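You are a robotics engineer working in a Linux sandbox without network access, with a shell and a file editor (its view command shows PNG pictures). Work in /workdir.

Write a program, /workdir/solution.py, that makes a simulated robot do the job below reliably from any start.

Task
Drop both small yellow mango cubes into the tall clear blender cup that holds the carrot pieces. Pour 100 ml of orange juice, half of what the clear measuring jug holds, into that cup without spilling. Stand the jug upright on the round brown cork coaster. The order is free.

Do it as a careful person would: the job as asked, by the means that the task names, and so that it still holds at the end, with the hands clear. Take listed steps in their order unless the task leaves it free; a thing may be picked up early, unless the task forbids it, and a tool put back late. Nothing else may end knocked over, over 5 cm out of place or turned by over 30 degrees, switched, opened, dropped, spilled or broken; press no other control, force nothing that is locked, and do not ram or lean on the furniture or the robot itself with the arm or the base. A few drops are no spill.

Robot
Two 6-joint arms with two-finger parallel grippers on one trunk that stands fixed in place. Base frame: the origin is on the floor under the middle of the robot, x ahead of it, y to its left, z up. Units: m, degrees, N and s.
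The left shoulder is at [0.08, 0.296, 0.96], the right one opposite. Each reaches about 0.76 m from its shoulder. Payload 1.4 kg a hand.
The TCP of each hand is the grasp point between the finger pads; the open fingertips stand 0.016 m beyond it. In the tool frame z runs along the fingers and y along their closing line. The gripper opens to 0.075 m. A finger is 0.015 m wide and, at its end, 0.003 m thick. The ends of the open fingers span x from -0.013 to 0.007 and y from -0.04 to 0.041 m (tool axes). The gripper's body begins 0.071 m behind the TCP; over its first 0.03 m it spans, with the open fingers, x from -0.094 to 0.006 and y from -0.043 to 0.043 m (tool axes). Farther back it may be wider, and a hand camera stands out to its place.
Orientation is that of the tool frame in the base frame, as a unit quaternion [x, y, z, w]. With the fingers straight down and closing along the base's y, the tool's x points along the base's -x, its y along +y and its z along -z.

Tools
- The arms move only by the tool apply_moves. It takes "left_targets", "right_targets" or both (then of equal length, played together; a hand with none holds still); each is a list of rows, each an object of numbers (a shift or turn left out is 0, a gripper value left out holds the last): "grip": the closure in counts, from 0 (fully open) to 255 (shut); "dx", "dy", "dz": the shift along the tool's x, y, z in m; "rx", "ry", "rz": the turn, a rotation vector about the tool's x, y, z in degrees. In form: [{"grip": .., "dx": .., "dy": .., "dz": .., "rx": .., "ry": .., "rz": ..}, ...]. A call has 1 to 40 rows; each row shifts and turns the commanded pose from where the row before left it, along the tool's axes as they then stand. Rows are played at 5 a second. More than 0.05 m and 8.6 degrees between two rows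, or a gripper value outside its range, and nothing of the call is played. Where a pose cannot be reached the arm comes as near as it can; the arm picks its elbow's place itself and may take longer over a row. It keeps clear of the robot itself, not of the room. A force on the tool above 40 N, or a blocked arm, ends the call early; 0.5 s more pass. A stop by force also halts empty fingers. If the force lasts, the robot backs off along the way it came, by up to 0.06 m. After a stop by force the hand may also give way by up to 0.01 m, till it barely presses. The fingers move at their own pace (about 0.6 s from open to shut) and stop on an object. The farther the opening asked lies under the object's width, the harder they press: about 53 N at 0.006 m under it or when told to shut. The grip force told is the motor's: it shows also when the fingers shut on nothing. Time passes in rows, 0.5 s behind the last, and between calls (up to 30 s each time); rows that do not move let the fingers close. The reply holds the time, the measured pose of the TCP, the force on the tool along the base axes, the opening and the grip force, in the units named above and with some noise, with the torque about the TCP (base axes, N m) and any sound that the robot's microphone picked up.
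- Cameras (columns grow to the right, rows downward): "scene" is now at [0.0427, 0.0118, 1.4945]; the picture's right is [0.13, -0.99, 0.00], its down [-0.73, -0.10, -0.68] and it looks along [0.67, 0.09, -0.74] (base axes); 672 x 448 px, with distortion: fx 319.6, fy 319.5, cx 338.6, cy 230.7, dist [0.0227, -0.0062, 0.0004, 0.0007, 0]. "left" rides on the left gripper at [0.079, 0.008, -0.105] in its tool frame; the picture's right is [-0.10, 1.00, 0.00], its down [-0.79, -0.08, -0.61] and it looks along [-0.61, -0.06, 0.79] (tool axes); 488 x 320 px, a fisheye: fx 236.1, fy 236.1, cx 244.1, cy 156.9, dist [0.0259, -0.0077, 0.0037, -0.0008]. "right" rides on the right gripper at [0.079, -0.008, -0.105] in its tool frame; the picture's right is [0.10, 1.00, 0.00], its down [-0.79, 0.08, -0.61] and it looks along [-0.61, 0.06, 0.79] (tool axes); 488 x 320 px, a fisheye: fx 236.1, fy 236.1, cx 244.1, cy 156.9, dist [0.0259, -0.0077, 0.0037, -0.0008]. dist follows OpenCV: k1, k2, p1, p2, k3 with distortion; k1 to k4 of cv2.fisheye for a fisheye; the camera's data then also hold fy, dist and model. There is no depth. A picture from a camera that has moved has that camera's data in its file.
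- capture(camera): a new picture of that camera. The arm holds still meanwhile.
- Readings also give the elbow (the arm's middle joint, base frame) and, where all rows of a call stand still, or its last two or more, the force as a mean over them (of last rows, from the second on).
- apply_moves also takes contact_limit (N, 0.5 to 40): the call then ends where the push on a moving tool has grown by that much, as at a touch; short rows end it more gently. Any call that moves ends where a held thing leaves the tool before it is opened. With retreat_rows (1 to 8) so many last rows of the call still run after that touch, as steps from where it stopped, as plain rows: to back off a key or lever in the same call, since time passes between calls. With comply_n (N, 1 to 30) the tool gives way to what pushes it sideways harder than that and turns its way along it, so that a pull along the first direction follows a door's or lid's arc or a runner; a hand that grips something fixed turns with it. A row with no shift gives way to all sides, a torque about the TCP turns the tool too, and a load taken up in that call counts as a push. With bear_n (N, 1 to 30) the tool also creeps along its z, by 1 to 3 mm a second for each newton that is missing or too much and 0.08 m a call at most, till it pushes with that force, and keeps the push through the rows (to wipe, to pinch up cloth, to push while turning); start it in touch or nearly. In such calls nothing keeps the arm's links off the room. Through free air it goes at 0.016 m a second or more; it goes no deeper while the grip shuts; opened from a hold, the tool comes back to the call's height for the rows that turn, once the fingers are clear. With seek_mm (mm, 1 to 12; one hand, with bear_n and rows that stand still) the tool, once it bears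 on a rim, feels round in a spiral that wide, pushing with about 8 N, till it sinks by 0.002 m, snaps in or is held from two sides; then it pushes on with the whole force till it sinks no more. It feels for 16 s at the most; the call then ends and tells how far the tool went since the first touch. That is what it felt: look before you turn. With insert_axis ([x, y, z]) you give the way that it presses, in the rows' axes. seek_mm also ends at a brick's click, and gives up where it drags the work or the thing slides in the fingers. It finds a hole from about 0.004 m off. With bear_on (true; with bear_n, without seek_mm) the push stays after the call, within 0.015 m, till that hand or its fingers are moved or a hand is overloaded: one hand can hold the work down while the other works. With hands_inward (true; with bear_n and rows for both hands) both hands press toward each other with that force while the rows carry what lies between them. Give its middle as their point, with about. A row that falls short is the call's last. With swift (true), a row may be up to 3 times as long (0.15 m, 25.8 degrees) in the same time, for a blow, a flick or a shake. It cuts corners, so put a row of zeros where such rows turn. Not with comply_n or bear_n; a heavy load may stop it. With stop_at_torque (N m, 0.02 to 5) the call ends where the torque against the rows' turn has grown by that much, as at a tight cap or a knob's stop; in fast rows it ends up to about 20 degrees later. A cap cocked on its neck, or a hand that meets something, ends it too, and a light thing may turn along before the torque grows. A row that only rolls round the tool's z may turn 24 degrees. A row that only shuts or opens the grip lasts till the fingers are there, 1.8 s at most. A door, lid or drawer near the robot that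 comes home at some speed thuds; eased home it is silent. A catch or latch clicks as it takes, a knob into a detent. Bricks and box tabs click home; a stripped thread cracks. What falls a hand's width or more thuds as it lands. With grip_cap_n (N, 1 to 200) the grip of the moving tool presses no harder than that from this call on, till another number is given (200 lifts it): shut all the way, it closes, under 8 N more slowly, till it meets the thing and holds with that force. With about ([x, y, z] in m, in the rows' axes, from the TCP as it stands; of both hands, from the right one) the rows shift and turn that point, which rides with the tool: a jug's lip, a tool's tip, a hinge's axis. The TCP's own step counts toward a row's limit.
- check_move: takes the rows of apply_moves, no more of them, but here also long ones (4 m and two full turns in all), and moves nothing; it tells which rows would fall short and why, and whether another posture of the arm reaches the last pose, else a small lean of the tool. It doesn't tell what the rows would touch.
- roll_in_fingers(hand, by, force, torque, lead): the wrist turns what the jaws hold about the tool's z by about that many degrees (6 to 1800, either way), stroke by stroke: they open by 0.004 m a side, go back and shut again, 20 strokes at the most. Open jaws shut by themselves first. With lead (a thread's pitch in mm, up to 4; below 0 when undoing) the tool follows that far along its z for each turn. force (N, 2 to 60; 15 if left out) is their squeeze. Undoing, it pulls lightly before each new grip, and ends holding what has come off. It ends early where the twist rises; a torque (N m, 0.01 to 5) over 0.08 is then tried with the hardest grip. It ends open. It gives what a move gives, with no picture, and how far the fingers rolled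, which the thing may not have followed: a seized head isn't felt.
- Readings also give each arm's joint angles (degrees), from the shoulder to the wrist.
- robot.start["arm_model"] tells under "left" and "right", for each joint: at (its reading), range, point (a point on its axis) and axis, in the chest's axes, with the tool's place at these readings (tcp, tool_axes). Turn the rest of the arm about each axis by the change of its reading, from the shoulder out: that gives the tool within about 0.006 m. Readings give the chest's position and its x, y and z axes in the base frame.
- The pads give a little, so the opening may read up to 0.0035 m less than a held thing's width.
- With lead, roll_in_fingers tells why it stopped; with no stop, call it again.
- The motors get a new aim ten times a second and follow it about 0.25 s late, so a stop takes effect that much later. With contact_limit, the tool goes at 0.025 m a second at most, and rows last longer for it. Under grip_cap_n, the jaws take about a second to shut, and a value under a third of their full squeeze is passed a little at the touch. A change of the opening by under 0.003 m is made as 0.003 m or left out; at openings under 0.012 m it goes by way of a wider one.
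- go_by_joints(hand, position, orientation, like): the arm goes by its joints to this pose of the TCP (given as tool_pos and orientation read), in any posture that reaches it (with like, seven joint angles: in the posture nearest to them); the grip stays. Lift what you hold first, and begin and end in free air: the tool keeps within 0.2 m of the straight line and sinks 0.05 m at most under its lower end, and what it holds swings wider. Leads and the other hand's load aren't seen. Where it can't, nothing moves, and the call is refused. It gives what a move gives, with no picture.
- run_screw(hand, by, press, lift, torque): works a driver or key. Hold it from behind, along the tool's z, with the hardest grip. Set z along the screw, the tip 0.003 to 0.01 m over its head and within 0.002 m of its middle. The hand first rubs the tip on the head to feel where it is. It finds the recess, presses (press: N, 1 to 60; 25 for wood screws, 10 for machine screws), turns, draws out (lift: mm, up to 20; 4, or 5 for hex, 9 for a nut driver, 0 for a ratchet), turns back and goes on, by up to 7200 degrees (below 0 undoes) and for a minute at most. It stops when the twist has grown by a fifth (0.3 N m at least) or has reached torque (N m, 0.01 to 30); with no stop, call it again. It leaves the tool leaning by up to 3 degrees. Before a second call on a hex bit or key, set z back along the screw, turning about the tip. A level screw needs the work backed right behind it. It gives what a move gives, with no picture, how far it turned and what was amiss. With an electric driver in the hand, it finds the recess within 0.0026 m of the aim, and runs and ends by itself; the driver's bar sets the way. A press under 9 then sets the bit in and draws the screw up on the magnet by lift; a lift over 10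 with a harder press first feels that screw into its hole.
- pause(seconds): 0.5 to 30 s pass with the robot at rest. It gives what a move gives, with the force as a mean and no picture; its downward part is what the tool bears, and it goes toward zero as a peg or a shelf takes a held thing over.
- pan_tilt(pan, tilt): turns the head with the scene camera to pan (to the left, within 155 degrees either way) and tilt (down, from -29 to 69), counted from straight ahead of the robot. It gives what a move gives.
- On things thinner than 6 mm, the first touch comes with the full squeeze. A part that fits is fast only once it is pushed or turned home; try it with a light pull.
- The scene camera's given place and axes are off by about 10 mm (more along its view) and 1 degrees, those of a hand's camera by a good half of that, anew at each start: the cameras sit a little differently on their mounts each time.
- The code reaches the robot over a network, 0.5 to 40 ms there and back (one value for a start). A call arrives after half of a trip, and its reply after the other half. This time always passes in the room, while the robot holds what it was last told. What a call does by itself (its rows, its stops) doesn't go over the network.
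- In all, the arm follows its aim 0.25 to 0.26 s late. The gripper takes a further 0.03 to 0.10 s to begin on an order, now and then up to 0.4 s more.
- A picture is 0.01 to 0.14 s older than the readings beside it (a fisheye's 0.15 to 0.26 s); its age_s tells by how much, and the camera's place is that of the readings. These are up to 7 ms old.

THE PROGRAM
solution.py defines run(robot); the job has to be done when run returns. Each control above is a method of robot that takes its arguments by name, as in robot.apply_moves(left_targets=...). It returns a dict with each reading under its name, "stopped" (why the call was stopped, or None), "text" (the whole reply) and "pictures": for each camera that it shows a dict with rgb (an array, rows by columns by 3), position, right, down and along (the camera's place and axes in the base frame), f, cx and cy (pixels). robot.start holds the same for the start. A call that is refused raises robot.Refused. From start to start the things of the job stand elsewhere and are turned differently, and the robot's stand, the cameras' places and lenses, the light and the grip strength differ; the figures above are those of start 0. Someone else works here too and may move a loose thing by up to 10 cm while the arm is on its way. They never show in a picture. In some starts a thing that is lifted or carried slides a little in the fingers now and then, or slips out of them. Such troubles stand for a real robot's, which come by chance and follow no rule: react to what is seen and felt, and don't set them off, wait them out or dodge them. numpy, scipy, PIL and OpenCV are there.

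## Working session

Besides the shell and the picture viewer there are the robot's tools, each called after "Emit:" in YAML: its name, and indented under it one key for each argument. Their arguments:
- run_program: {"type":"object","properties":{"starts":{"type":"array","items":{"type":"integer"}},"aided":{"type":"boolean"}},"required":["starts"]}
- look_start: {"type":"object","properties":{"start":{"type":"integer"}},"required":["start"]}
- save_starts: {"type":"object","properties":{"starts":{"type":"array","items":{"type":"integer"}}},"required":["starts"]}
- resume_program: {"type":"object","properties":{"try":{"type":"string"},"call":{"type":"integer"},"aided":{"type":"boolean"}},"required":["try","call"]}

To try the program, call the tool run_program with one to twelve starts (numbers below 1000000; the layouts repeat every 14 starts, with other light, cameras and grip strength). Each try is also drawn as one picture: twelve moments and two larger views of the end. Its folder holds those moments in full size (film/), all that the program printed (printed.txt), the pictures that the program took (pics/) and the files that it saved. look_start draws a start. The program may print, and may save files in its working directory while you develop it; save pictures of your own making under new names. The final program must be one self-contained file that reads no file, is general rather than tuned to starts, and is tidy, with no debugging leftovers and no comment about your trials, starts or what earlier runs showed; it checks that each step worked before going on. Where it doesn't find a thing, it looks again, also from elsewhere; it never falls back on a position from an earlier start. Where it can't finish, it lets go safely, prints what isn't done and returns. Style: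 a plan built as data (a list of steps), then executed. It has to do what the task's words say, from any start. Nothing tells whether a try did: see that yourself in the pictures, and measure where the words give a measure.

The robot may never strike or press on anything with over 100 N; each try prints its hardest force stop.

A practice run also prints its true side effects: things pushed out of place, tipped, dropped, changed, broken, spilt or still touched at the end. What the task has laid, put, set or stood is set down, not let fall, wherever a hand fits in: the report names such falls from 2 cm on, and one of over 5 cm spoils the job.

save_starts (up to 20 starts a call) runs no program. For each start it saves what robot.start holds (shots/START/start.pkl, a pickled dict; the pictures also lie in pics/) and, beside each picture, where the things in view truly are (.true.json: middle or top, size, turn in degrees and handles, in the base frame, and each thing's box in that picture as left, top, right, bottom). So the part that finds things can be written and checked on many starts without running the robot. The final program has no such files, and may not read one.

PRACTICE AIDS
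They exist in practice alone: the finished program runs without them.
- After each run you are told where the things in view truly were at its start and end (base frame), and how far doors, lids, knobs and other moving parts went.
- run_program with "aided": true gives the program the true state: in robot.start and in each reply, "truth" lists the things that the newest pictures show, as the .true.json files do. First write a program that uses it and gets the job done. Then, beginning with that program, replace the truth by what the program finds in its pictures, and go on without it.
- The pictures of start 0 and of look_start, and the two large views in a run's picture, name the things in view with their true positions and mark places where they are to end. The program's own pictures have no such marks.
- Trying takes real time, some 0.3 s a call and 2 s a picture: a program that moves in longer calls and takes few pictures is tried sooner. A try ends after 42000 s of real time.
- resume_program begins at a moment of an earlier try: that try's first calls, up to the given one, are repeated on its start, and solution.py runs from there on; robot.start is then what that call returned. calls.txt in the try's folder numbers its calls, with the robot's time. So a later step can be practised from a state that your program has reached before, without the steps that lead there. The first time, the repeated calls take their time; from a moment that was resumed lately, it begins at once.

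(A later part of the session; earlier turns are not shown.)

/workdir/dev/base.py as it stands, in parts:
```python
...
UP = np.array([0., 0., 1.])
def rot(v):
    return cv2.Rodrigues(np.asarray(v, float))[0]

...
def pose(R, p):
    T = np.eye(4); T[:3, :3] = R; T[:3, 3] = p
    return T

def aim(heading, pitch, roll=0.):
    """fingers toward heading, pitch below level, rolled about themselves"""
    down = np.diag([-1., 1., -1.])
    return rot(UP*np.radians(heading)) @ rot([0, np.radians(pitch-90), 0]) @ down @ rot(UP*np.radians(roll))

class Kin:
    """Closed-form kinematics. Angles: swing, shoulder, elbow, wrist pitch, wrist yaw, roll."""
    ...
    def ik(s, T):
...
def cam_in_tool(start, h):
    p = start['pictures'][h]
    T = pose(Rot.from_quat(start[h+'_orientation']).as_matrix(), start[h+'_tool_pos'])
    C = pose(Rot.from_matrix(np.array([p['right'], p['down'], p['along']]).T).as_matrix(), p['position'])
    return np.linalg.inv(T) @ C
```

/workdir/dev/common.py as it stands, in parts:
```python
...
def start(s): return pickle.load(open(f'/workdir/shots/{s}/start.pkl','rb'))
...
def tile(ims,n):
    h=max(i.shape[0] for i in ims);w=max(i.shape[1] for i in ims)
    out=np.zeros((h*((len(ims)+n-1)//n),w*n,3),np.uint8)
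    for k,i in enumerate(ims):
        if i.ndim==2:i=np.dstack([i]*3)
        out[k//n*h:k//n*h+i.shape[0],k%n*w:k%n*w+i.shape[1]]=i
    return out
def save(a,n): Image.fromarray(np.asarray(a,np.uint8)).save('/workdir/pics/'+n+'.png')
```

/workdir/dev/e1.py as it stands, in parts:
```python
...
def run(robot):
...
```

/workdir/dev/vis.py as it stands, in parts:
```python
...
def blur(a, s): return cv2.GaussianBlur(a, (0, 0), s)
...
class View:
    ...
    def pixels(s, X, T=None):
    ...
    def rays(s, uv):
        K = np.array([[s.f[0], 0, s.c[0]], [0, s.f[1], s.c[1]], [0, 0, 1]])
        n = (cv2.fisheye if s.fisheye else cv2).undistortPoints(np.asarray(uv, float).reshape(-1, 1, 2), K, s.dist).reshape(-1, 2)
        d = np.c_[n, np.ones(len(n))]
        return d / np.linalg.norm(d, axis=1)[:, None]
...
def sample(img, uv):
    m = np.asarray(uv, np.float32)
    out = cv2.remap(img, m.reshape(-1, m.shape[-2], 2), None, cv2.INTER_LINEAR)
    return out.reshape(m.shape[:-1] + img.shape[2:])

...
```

View /workdir/pics/z.png

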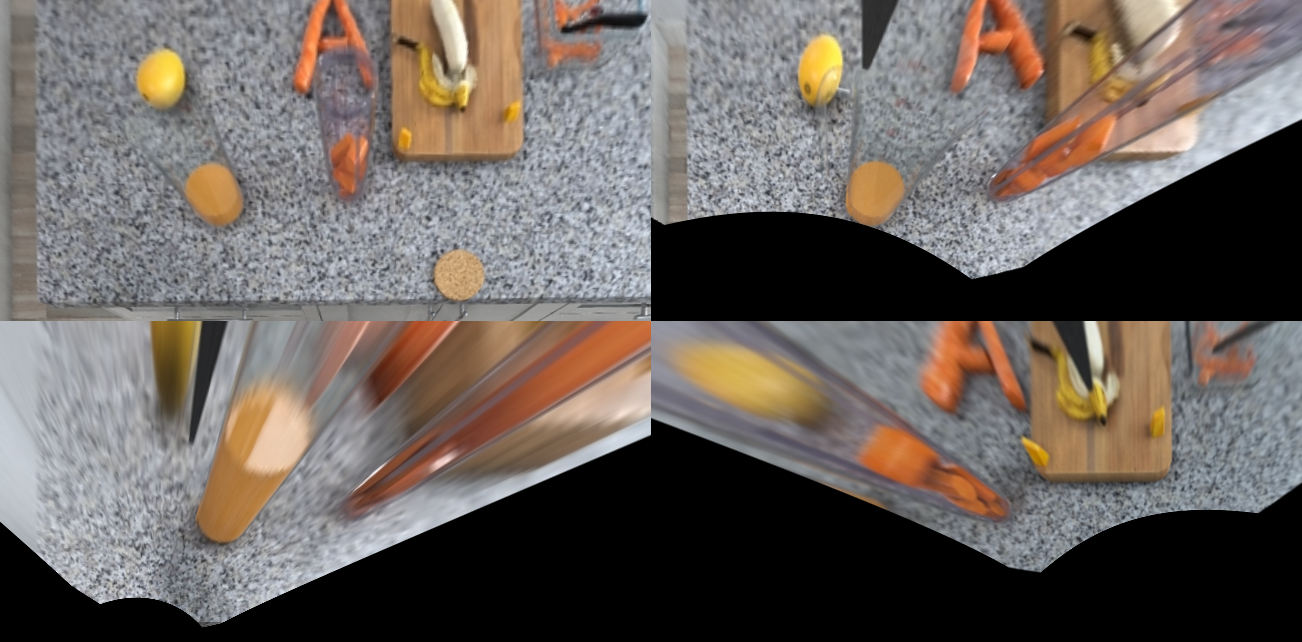

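```bash
cd /workdir/dev; cat >> vis.py <<'E'

def ring(r, z, n=48):
    a = np.arange(n) * 2 * np.pi / n
    return np.stack([r * np.cos(a), r * np.sin(a), z + 0 * a], -1)

def outline(uv, n):
    hull = cv2.convexHull(uv.astype(np.float32))[:, 0].astype(float)
    edge = np.roll(hull, -1, 0) - hull; L = np.linalg.norm(edge, axis=1); run = np.r_[0, np.cumsum(L)]
    at = (np.arange(n) + .5) * run[-1] / n; i = np.searchsorted(run, at) - 1
    t = edge[i] / L[i, None]
    return hull[i] + t * (at - run[i])[:, None], np.c_[t[:, 1], -t[:, 0]]

def edges(img, uv, reach, least, n=80):
    p, nrm = outline(uv, n); t = np.c_[-nrm[:, 1], nrm[:, 0]]
    d = np.arange(-reach - 1, reach + 1.01, .5)
    prof = np.mean([sample(img, (p + k * t)[:, None] + nrm[:, None] * d[:, None]) for k in (-1, 0, 1)], 0)
    fall = -ndi.gaussian_filter1d(prof, 2, axis=1, order=1, mode='nearest') * 2
    k = fall[:, 2:-2].argmax(1) + 2; i = np.arange(n)
    a, b, c = fall[i, k - 1], fall[i, k], fall[i, k + 1]
    e = p + nrm * (d[k] + .25 * (c - a) / np.maximum(2 * b - a - c, 1e-6))[:, None]
    ok = (b > least) & (b >= a) & (b >= c) & (e > 3).all(1) & (e < np.array(img.shape[::-1]) - 4).all(1)
    return e[ok], nrm[ok]

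def fit_outline(pairs, shape, x, spread, reaches=(8, 4, 2.5), least=4):
    x0 = np.array(x, float); x = x0.copy(); spread = np.array(spread, float)
    for reach in reaches:
        seen = [edges(img, v.pixels(shape(x)), reach, least) for v, img in pairs]
        def res(x):
            X = shape(x)
            return np.concatenate([(v.pixels(X) @ n.T).max(0) - (e * n).sum(1) for (v, _), (e, n) in zip(pairs, seen)] + [.3 * (x - x0) / spread])
        f = least_squares(res, x, loss='cauchy', f_scale=reach / 5, x_scale=spread); x = f.x
    return x, (np.abs(f.fun[:-len(x)]) < 1).sum() / 80 / len(pairs), np.median(np.abs(f.fun))

def zoom(v, X, size=700, pad=8, dots=(), flip=None):
    uv = v.pixels(X); lo = uv.min(0) - pad; hi = uv.max(0) + pad; k = size / (hi - lo).max()
    sg = -1 if (v.fisheye if flip is None else flip) else 1
    o = lo if sg > 0 else hi
    M = np.array([[sg * k, 0, -sg * k * o[0]], [0, sg * k, -sg * k * o[1]]])
    im = np.clip(cv2.warpAffine(v.rgb, M, tuple(((hi - lo) * k).astype(int)), flags=cv2.INTER_CUBIC), 0, 255).astype(np.uint8)
    for D, col in zip(dots, [(0, 255, 0), (0, 0, 255), (255, 0, 255), (0, 255, 255)] * 3):
        for p in v.pixels(D): cv2.circle(im, tuple(np.round(M @ [*p, 1]).astype(int)), 1, col, -1)
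    return im
E
cat > t2.py <<'E'
from vis import *
from common import tile,save,thing
np.set_printoptions(precision=4,suppress=True,linewidth=150)
ref,found=pickle.load(open('v2.pkl','rb'));V=[v for v,_ in found]
warm=lambda v:v.rgb[...,0]-v.rgb[...,2]
print('coaster',fit_outline([(ref,warm(ref))],lambda x:np.r_[ring(x[2],.9),ring(x[2],.906)]+[x[0],x[1],0],[.355,-.218,.05],[.02,.02,.01]))
pairs=[(v,warm(v)) for v in [ref,V[4],V[6],V[7],V[8],V[9],V[11]]]
sh=lambda x:np.r_[ring(x[2],.9+x[3]),ring(x[4],.9+x[5])]+[x[0],x[1],0]
x,a,b=fit_outline(pairs,sh,[.506,.254,.045,.003,.048,.03],[.02]*6,reaches=(8,4,2.5,2.5));print(x,a,b, np.pi*(x[5]-x[3])*((x[2]+x[4])/2)**2*1e6)
c=[x[0],x[1],.9];J=np.r_[ring(.06,.145),ring(.048,0)]+c
C=np.r_[ring(.044,.19),ring(.03,0)]+[.53,-.001,.9]
save(np.hstack([cv2.resize(i,(i.shape[1],700)) for i in [zoom(V[11],J,pad=14,dots=[J]),zoom(V[9],J,pad=14,dots=[J]),zoom(V[10],C,dots=[C])]]),'z')
E
python3 t2.py
```

```text
coaster (array([ 0.3487, -0.2157,  0.0493]), np.float64(1.0), np.float64(0.08671868178942077))
[0.4958 0.2618 0.0483 0.0038 0.0489 0.0315] 0.8732142857142857 0.12204527093865636 205.434481400857
```

View /workdir/pics/z.png

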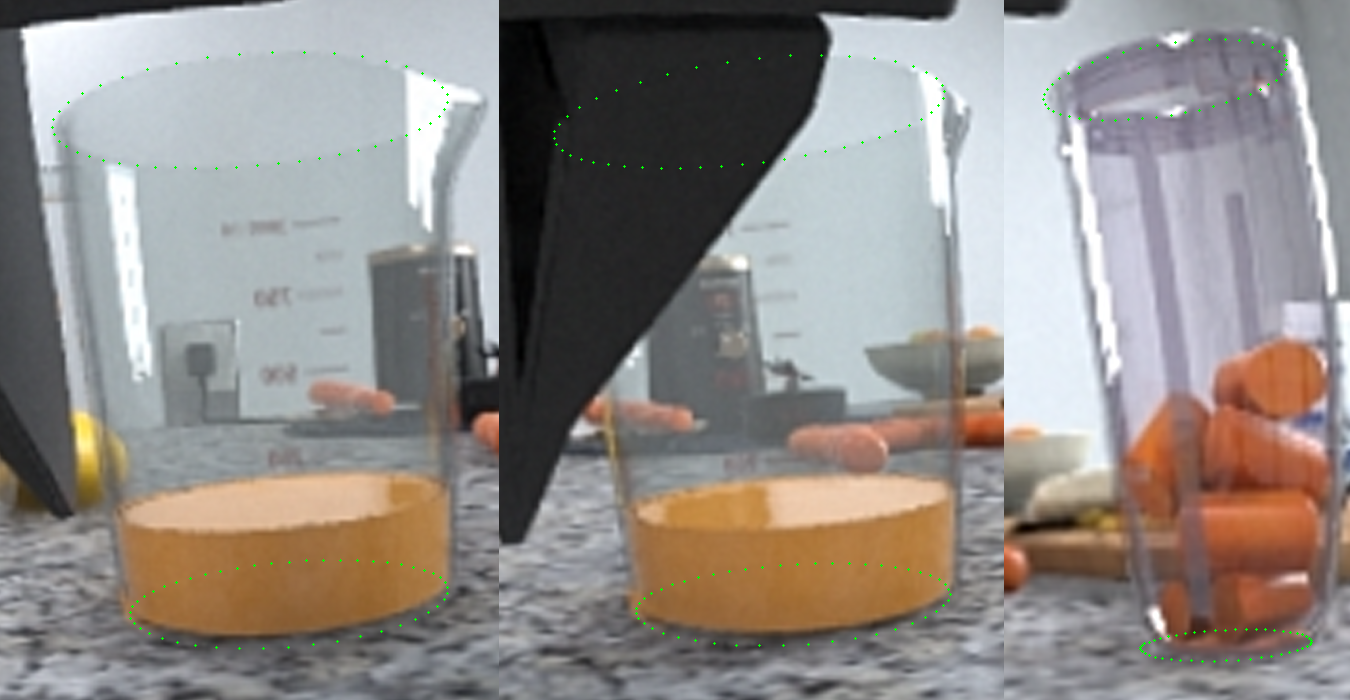

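```bash
cd /workdir/dev; cat > t3.py <<'E'
from vis import *
from common import tile,save,thing
ref,found=pickle.load(open('v2.pkl','rb'));V=[v for v,_ in found]
ims=[]
for v,x0,x1 in ((V[11],50,450),(V[10],140,340)):
    im=(np.clip(v.rgb/110,0,1)*255).astype(np.uint8)[100:300,x0:x1]
    k=2.5;im=cv2.resize(im,None,fx=k,fy=k,interpolation=cv2.INTER_CUBIC)
    m=(cv2.resize(v.rgb.max(2),None,fx=4,fy=4,interpolation=cv2.INTER_CUBIC)<80).astype(np.uint8)
    m=cv2.morphologyEx(m,cv2.MORPH_OPEN,cv2.getStructuringElement(2,(15,15)))
    c=max(cv2.findContours(m,0,1)[0],key=cv2.contourArea)
    for p in cv2.approxPolyDP(c,5,True)[:,0]:
        u=(p+.5)/4-.5
        if u[1]<290:
            q=tuple(((u-[x0,100]+.5)*k).astype(int));cv2.circle(im,q,2,(255,0,0),-1);cv2.putText(im,'%.0f,%.0f'%tuple(u),q,0,.35,(0,0,255))
    ims.append(im)
save(np.hstack(ims),'z')
E
python3 t3.py
```

```text
(no output)
```

View /workdir/pics/z.png

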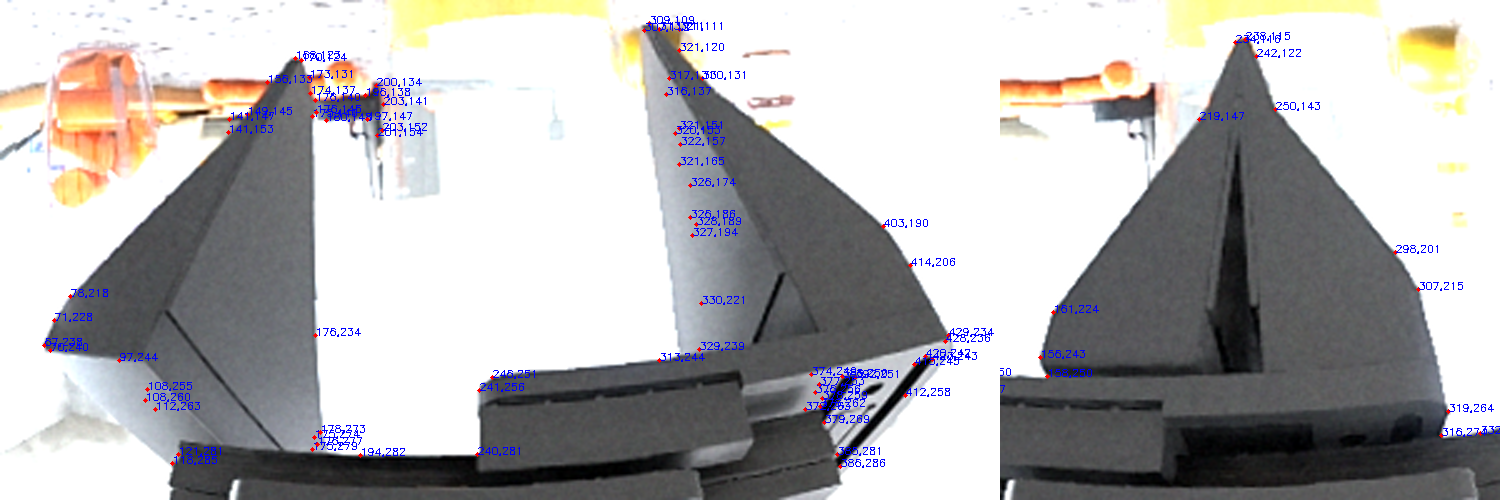

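```bash
cd /workdir/dev; cat > t4.py <<'E'
from vis import *
from common import tile,save,thing,start
np.set_printoptions(precision=4,suppress=True,linewidth=150)
ref,found=pickle.load(open('v2.pkl','rb'));V=[v for v,_ in found]
M=cam_in_tool(start(2),'left');v=V[11]
def tri(os,ds):
    A=[np.eye(3)-np.outer(d,d) for d in ds];X=np.linalg.solve(sum(A),sum(a@o for a,o in zip(A,os)));return X,max(np.linalg.norm(a@(X-o)) for a,o in zip(A,os))
for n,a,b,sg in [('tip+',(308.5,108.5),(237.5,115),1),('knee+',(405,192),(305,209),1),('base+',(429,235),(319,262),1),('tip-',(169,122.5),(235,115.5),-1),('knee-',(78,218),(161,224),-1),('base-',(67,239),(156,248),-1),('in+',(362.5,209),(243,222),1),('in-',(116,224),(223,223),-1),('rack',(241,256),(100,266),1)]:
    d=v.rays([a,b])@M[:3,:3].T
    print(n,tri([M[:3,3]-[0,sg*.0375,0],M[:3,3]],d))
print(M)
for uv,y in [((172,135),-.0375),((174.5,190),-.0375),((178,272),-.0375),((310,130),.0375),((316,190),.0375),((322,240),.0375)]:
    d=v.rays([uv])[0]@M[:3,:3].T;print(uv,M[:3,3]+d*(y-M[1,3])/d[1])
c=np.array([.4958,.2618,.9])
az=np.radians(np.arange(-150,-30,.25)+75);z=np.arange(.145,0,-.00025)[:,None];r=.0495+z*.07
X=np.stack(np.broadcast_arrays(r*np.cos(az),r*np.sin(az),z),-1)+c
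ims=[]
for v in (V[11],V[5],V[7]):
    im=np.clip((sample(v.rgb,v.pixels(X))-60)*1.6,0,255).astype(np.uint8)
    for a in range(-140,-30,20):cv2.putText(im,'|%d'%a,((a+150)*4,12),0,.4,(0,0,255))
    for a in range(10,140,10):cv2.putText(im,'_%d'%a,(0,(145-a)*4),0,.4,(0,0,255))
    ims.append(im)
save(np.hstack(ims),'z')
E
python3 t4.py
```

```text
tip+ (array([0.0228, 0.0002, 0.0063]), np.float64(0.00034485930829262004))
knee+ (array([ 0.0208,  0.0227, -0.0563]), np.float64(0.0006477193498614977))
base+ (array([ 0.0198,  0.0237, -0.0746]), np.float64(0.0006998386298501802))
tip- (array([ 0.0207, -0.0014,  0.0092]), np.float64(8.263839500162146e-06))
knee- (array([ 0.0202, -0.0241, -0.059 ]), np.float64(0.0006304236192817536))
base- (array([ 0.0219, -0.0226, -0.0697]), np.float64(0.00023368565589220434))
in+ (array([ 0.0219,  0.0032, -0.0609]), np.float64(0.00015549489110909594))
in- (array([ 0.0222, -0.0027, -0.0615]), np.float64(0.0001011915647206495))
rack (array([ 0.031 , -0.0334, -0.0799]), np.float64(0.001992013782673888))
[[-0.0976 -0.7882 -0.6077  0.079 ]
 [ 0.9952 -0.0772 -0.0597  0.0092]
 [ 0.0001 -0.6106  0.7919 -0.1037]
 [ 0.      0.      0.      1.    ]]
(172, 135) [ 0.015  -0.0375  0.0047]
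(174.5, 190) [-0.0074 -0.0375 -0.016 ]
(178, 272) [-0.0351 -0.0375 -0.0513]
(310, 130) [0.0136 0.0375 0.0002]
(316, 190) [-0.0087  0.0375 -0.0218]
(322, 240) [-0.0216  0.0375 -0.0439]
```

View /workdir/pics/z.png

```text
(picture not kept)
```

```bash
cd /workdir/dev; cat >> vis.py <<'E'

def dirv(a): return np.array([np.cos(np.radians(a)), np.sin(np.radians(a)), 0])
def spin(axis, deg): return rot(np.asarray(axis, float) * np.radians(deg))

def find_mount(views, told, opening):
    """camera in the tool frame, from the outline of the open fingers"""
    P, N = [], []
    for sg in (1, -1):
        y = sg * opening / 2
        P += [np.linspace([.0065, y + sg * .0075, -.005], [.0065, y + sg * .0225, -.047], 20), np.linspace([-.001, y, .0095], [-.028, y, -.0185], 20)]
        N += [[[0, sg, 0]] * 20, [[0, -sg, 0]] * 20]
    P, N = np.concatenate(P), np.concatenate(N); v = views[0]
    light = np.mean([np.log(np.clip(w.rgb.max(2), 30, 130)) for w in views], 0)
    shift = np.zeros(3)
    for step, n, far in ((.002, 9, 2), (.001, 3, 2), (.0003, 4, 2)):
        tries = shift + (np.mgrid[-n:n + 1, -n:n + 1, -n:n + 1].reshape(3, -1).T * [step, step, far * step]) @ told[:3, :3].T
        img = blur(light, max(.6, step * 1000)); d = N * max(step, .0006)
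        score = (sample(img, v.pixels(P + d - tries[:, None], told)) - sample(img, v.pixels(P - d - tries[:, None], told))).mean(1)
        shift = tries[score.argmax()]
    return pose(told[:3, :3], told[:3, 3] + shift), score.max(), P

def jug_r(z): return .0474 + .074 * z
def jug_grasp(az, side, pitch, depth=.018):
    """side +1: jug to the right of the hand"""
    z = .145 - depth
    return pose(spin(dirv(az + 90), 4.2) @ aim(az - 90 * side, pitch), dirv(az) * (jug_r(z) + .001) + z * UP)
LIP = np.array([-.068, 0, .145])
def jug_pouring(cup, way, tilt, high=.02, back=.015):
    R = spin(dirv(way + 90), tilt) @ spin(UP, way + 180)
    away = back + np.interp(tilt, [0, 30, 55], [.055, .03, 0])
    lip = np.r_[cup[:2], 1.09 + high + np.interp(tilt, [0, 40, 65], [.02, .025, 0])] - dirv(way) * away
    return pose(R, lip - R @ LIP)
E
cat > t5.py <<'E'
from vis import *
from common import tile,save,thing,start
np.set_printoptions(precision=1,suppress=True,linewidth=170)
ims=[]
for s in range(20):
    d=start(s);o=[]
    for h in ('left','right'):
        v=View(d['pictures'][h]);M0=cam_in_tool(d,h);M,sc,P=find_mount([v],M0,.075);o+=[(M[:3,3]-M0[:3,3])@M0[:3,:3]*1e3,round(float(sc),2)]
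        v.T=M
        if s in(2,5,7,13):ims.append(zoom(v,P,490,pad=25,dots=[P,[[.0065,.0385,.016],[.0065,-.0385,.016]]]))
    print(s,*o)
save(tile(ims,3),'z')
g=np.mgrid[-.06:.06:.001,-.06:.06:.001,.004:.145:.001].reshape(3,-1).T;g=g[np.hypot(g[:,0],g[:,1])<jug_r(g[:,2])]
for t in range(56,86,2):
    n=np.array([np.sin(np.radians(t)),0,np.cos(np.radians(t))]);print(t,[(g@n<np.dot(l,n)).sum()//1000 for l in ([-.0581,0,.145],[-.068,0,.145],[-.056,0,.115])],end='; ')
print()
k=Kin(start(0),'left')
for cup in ([.58,-.05],[.53,.2]):
 for side in (1,-1):
  for pitch in (25,35,45):
    o=[]
    for az in range(-150,151,30):
        G=jug_grasp(az,side,pitch);ways=np.arange(-180,180,10)
        r=k.ik(np.array([[jug_pouring(cup,w,t)@G for t in (0,30,55,70,82)] for w in ways]))[1].min(1)
        o.append('%d:%d@%d'%(az,r.max(),ways[r.argmax()]) if r.max()>0 else '%d:-'%az)
    print(cup,side,pitch,*o)
E
python3 t5.py
```

```text
0 [-1.   2.7 -4.8] 0.46 [-4.7  0.3 -4. ] 0.41
1 [ -7.3  -1.7 -12.6] 0.52 [ 0.  -2.3 -7.4] 0.51
2 [1.3 8.3 9.4] 0.51 [-5.7  0.7  6. ] 0.36
3 [-4.6 -2.7 -8.6] 0.41 [-1.7 -1.7  6. ] 0.41
4 [-3.7  0.  -5.4] 0.51 [ 2.3 -4.  -8. ] 0.38
5 [ 6.4  1.  -2.6] 0.36 [  7.3  -0.6 -10.2] 0.38
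6 [ 1.3  5.6 -2. ] 0.4 [ 5.3 -4.  -5.4] 0.4
7 [-1.4  2.7  9.4] 0.45 [ 4.3  2.  -2. ] 0.5
8 [-3.7  0.7 -5.4] 0.33 [-4.   2.3 -2. ] 0.38
9 [-4.3  1.  -9.4] 0.4 [ 1.  -2.4 -2.6] 0.46
10 [ -8.   -1.3 -10. ] 0.35 [ 0.4 -3.   4.8] 0.42
11 [-6.   4.7 -4.6] 0.47 [-0.3 -7.7  1.4] 0.45
12 [-0.6  6.  -5.2] 0.38 [  7.   -1.7 -12.6] 0.33
13 [ -0.7  -2.3 -10. ] 0.41 [-1.3 -2.   6.6] 0.39
14 [3.7 8.3 5.4] 0.51 [-4.3  2.   0.6] 0.51
15 [-0.4  1.9  6.2] 0.41 [ 3.   1.  -7.4] 0.41
16 [-0.6  0.7 -4.8] 0.43 [ 3.6 -5.3 -4.6] 0.43
17 [-4.7  1.4 10. ] 0.47 [ -3.3  -0.7 -16. ] 0.45
18 [  3.    6.3 -13.2] 0.36 [ 4.3 -2.6 -2.2] 0.39
19 [ 1.   4.  -6.6] 0.35 [ -5.4  -1.3 -13.4] 0.43
56 [np.int64(468), np.int64(354), np.int64(272)]; 58 [np.int64(423), np.int64(309), np.int64(242)]; 60 [np.int64(378), np.int64(267), np.int64(215)]; 62 [np.int64(335), np.int64(226), np.int64(190)]; 64 [np.int64(293), np.int64(189), np.int64(165)]; 66 [np.int64(254), np.int64(153), np.int64(142)]; 68 [np.int64(216), np.int64(121), np.int64(120)]; 70 [np.int64(181), np.int64(92), np.int64(100)]; 72 [np.int64(148), np.int64(66), np.int64(81)]; 74 [np.int64(117), np.int64(43), np.int64(64)]; 76 [np.int64(89), np.int64(24), np.int64(48)]; 78 [np.int64(63), np.int64(10), np.int64(34)]; 80 [np.int64(40), np.int64(2), np.int64(21)]; 82 [np.int64(21), np.int64(0), np.int64(11)]; 84 [np.int64(7), np.int64(0), np.int64(3)]; 
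[0.58, -0.05] 1 25 -150:- -120:- -90:- -60:- -30:- 0:- 30:24@-110 60:- 90:- 120:- 150:-
[0.58, -0.05] 1 35 -150:- -120:- -90:- -60:- -30:- 0:- 30:- 60:- 90:- 120:- 150:-
[0.58, -0.05] 1 45 -150:- -120:- -90:- -60:- -30:- 0:- 30:- 60:- 90:- 120:- 150:-
[0.58, -0.05] -1 25 -150:- -120:- -90:- -60:- -30:22@40 0:- 30:- 60:- 90:- 120:- 150:-
[0.58, -0.05] -1 35 -150:- -120:- -90:- -60:- -30:- 0:- 30:- 60:- 90:- 120:- 150:-
[0.58, -0.05] -1 45 -150:- -120:- -90:- -60:- -30:- 0:- 30:- 60:- 90:- 120:- 150:-
[0.53, 0.2] 1 25 -150:45@70 -120:0@70 -90:- -60:- -30:- 0:42@-100 30:35@-120 60:- 90:- 120:- 150:7@110
[0.53, 0.2] 1 35 -150:36@70 -120:- -90:- -60:- -30:- 0:28@-100 30:38@-110 60:3@-140 90:- 120:- 150:14@120
[0.53, 0.2] 1 45 -150:23@70 -120:- -90:- -60:- -30:- 0:2@-90 30:23@-100 60:2@-120 90:- 120:- 150:-
[0.53, 0.2] -1 25 -150:7@-130 -120:- -90:- -60:- -30:36@100 0:43@70 30:- 60:- 90:- 120:- 150:44@-90
[0.53, 0.2] -1 35 -150:14@-140 -120:- -90:- -60:4@120 -30:34@90 0:32@70 30:- 60:- 90:- 120:- 150:36@-100
[0.53, 0.2] -1 45 -150:- -120:- -90:- -60:0@100 -30:23@80 0:- 30:- 60:- 90:- 120:- 150:21@-100
```

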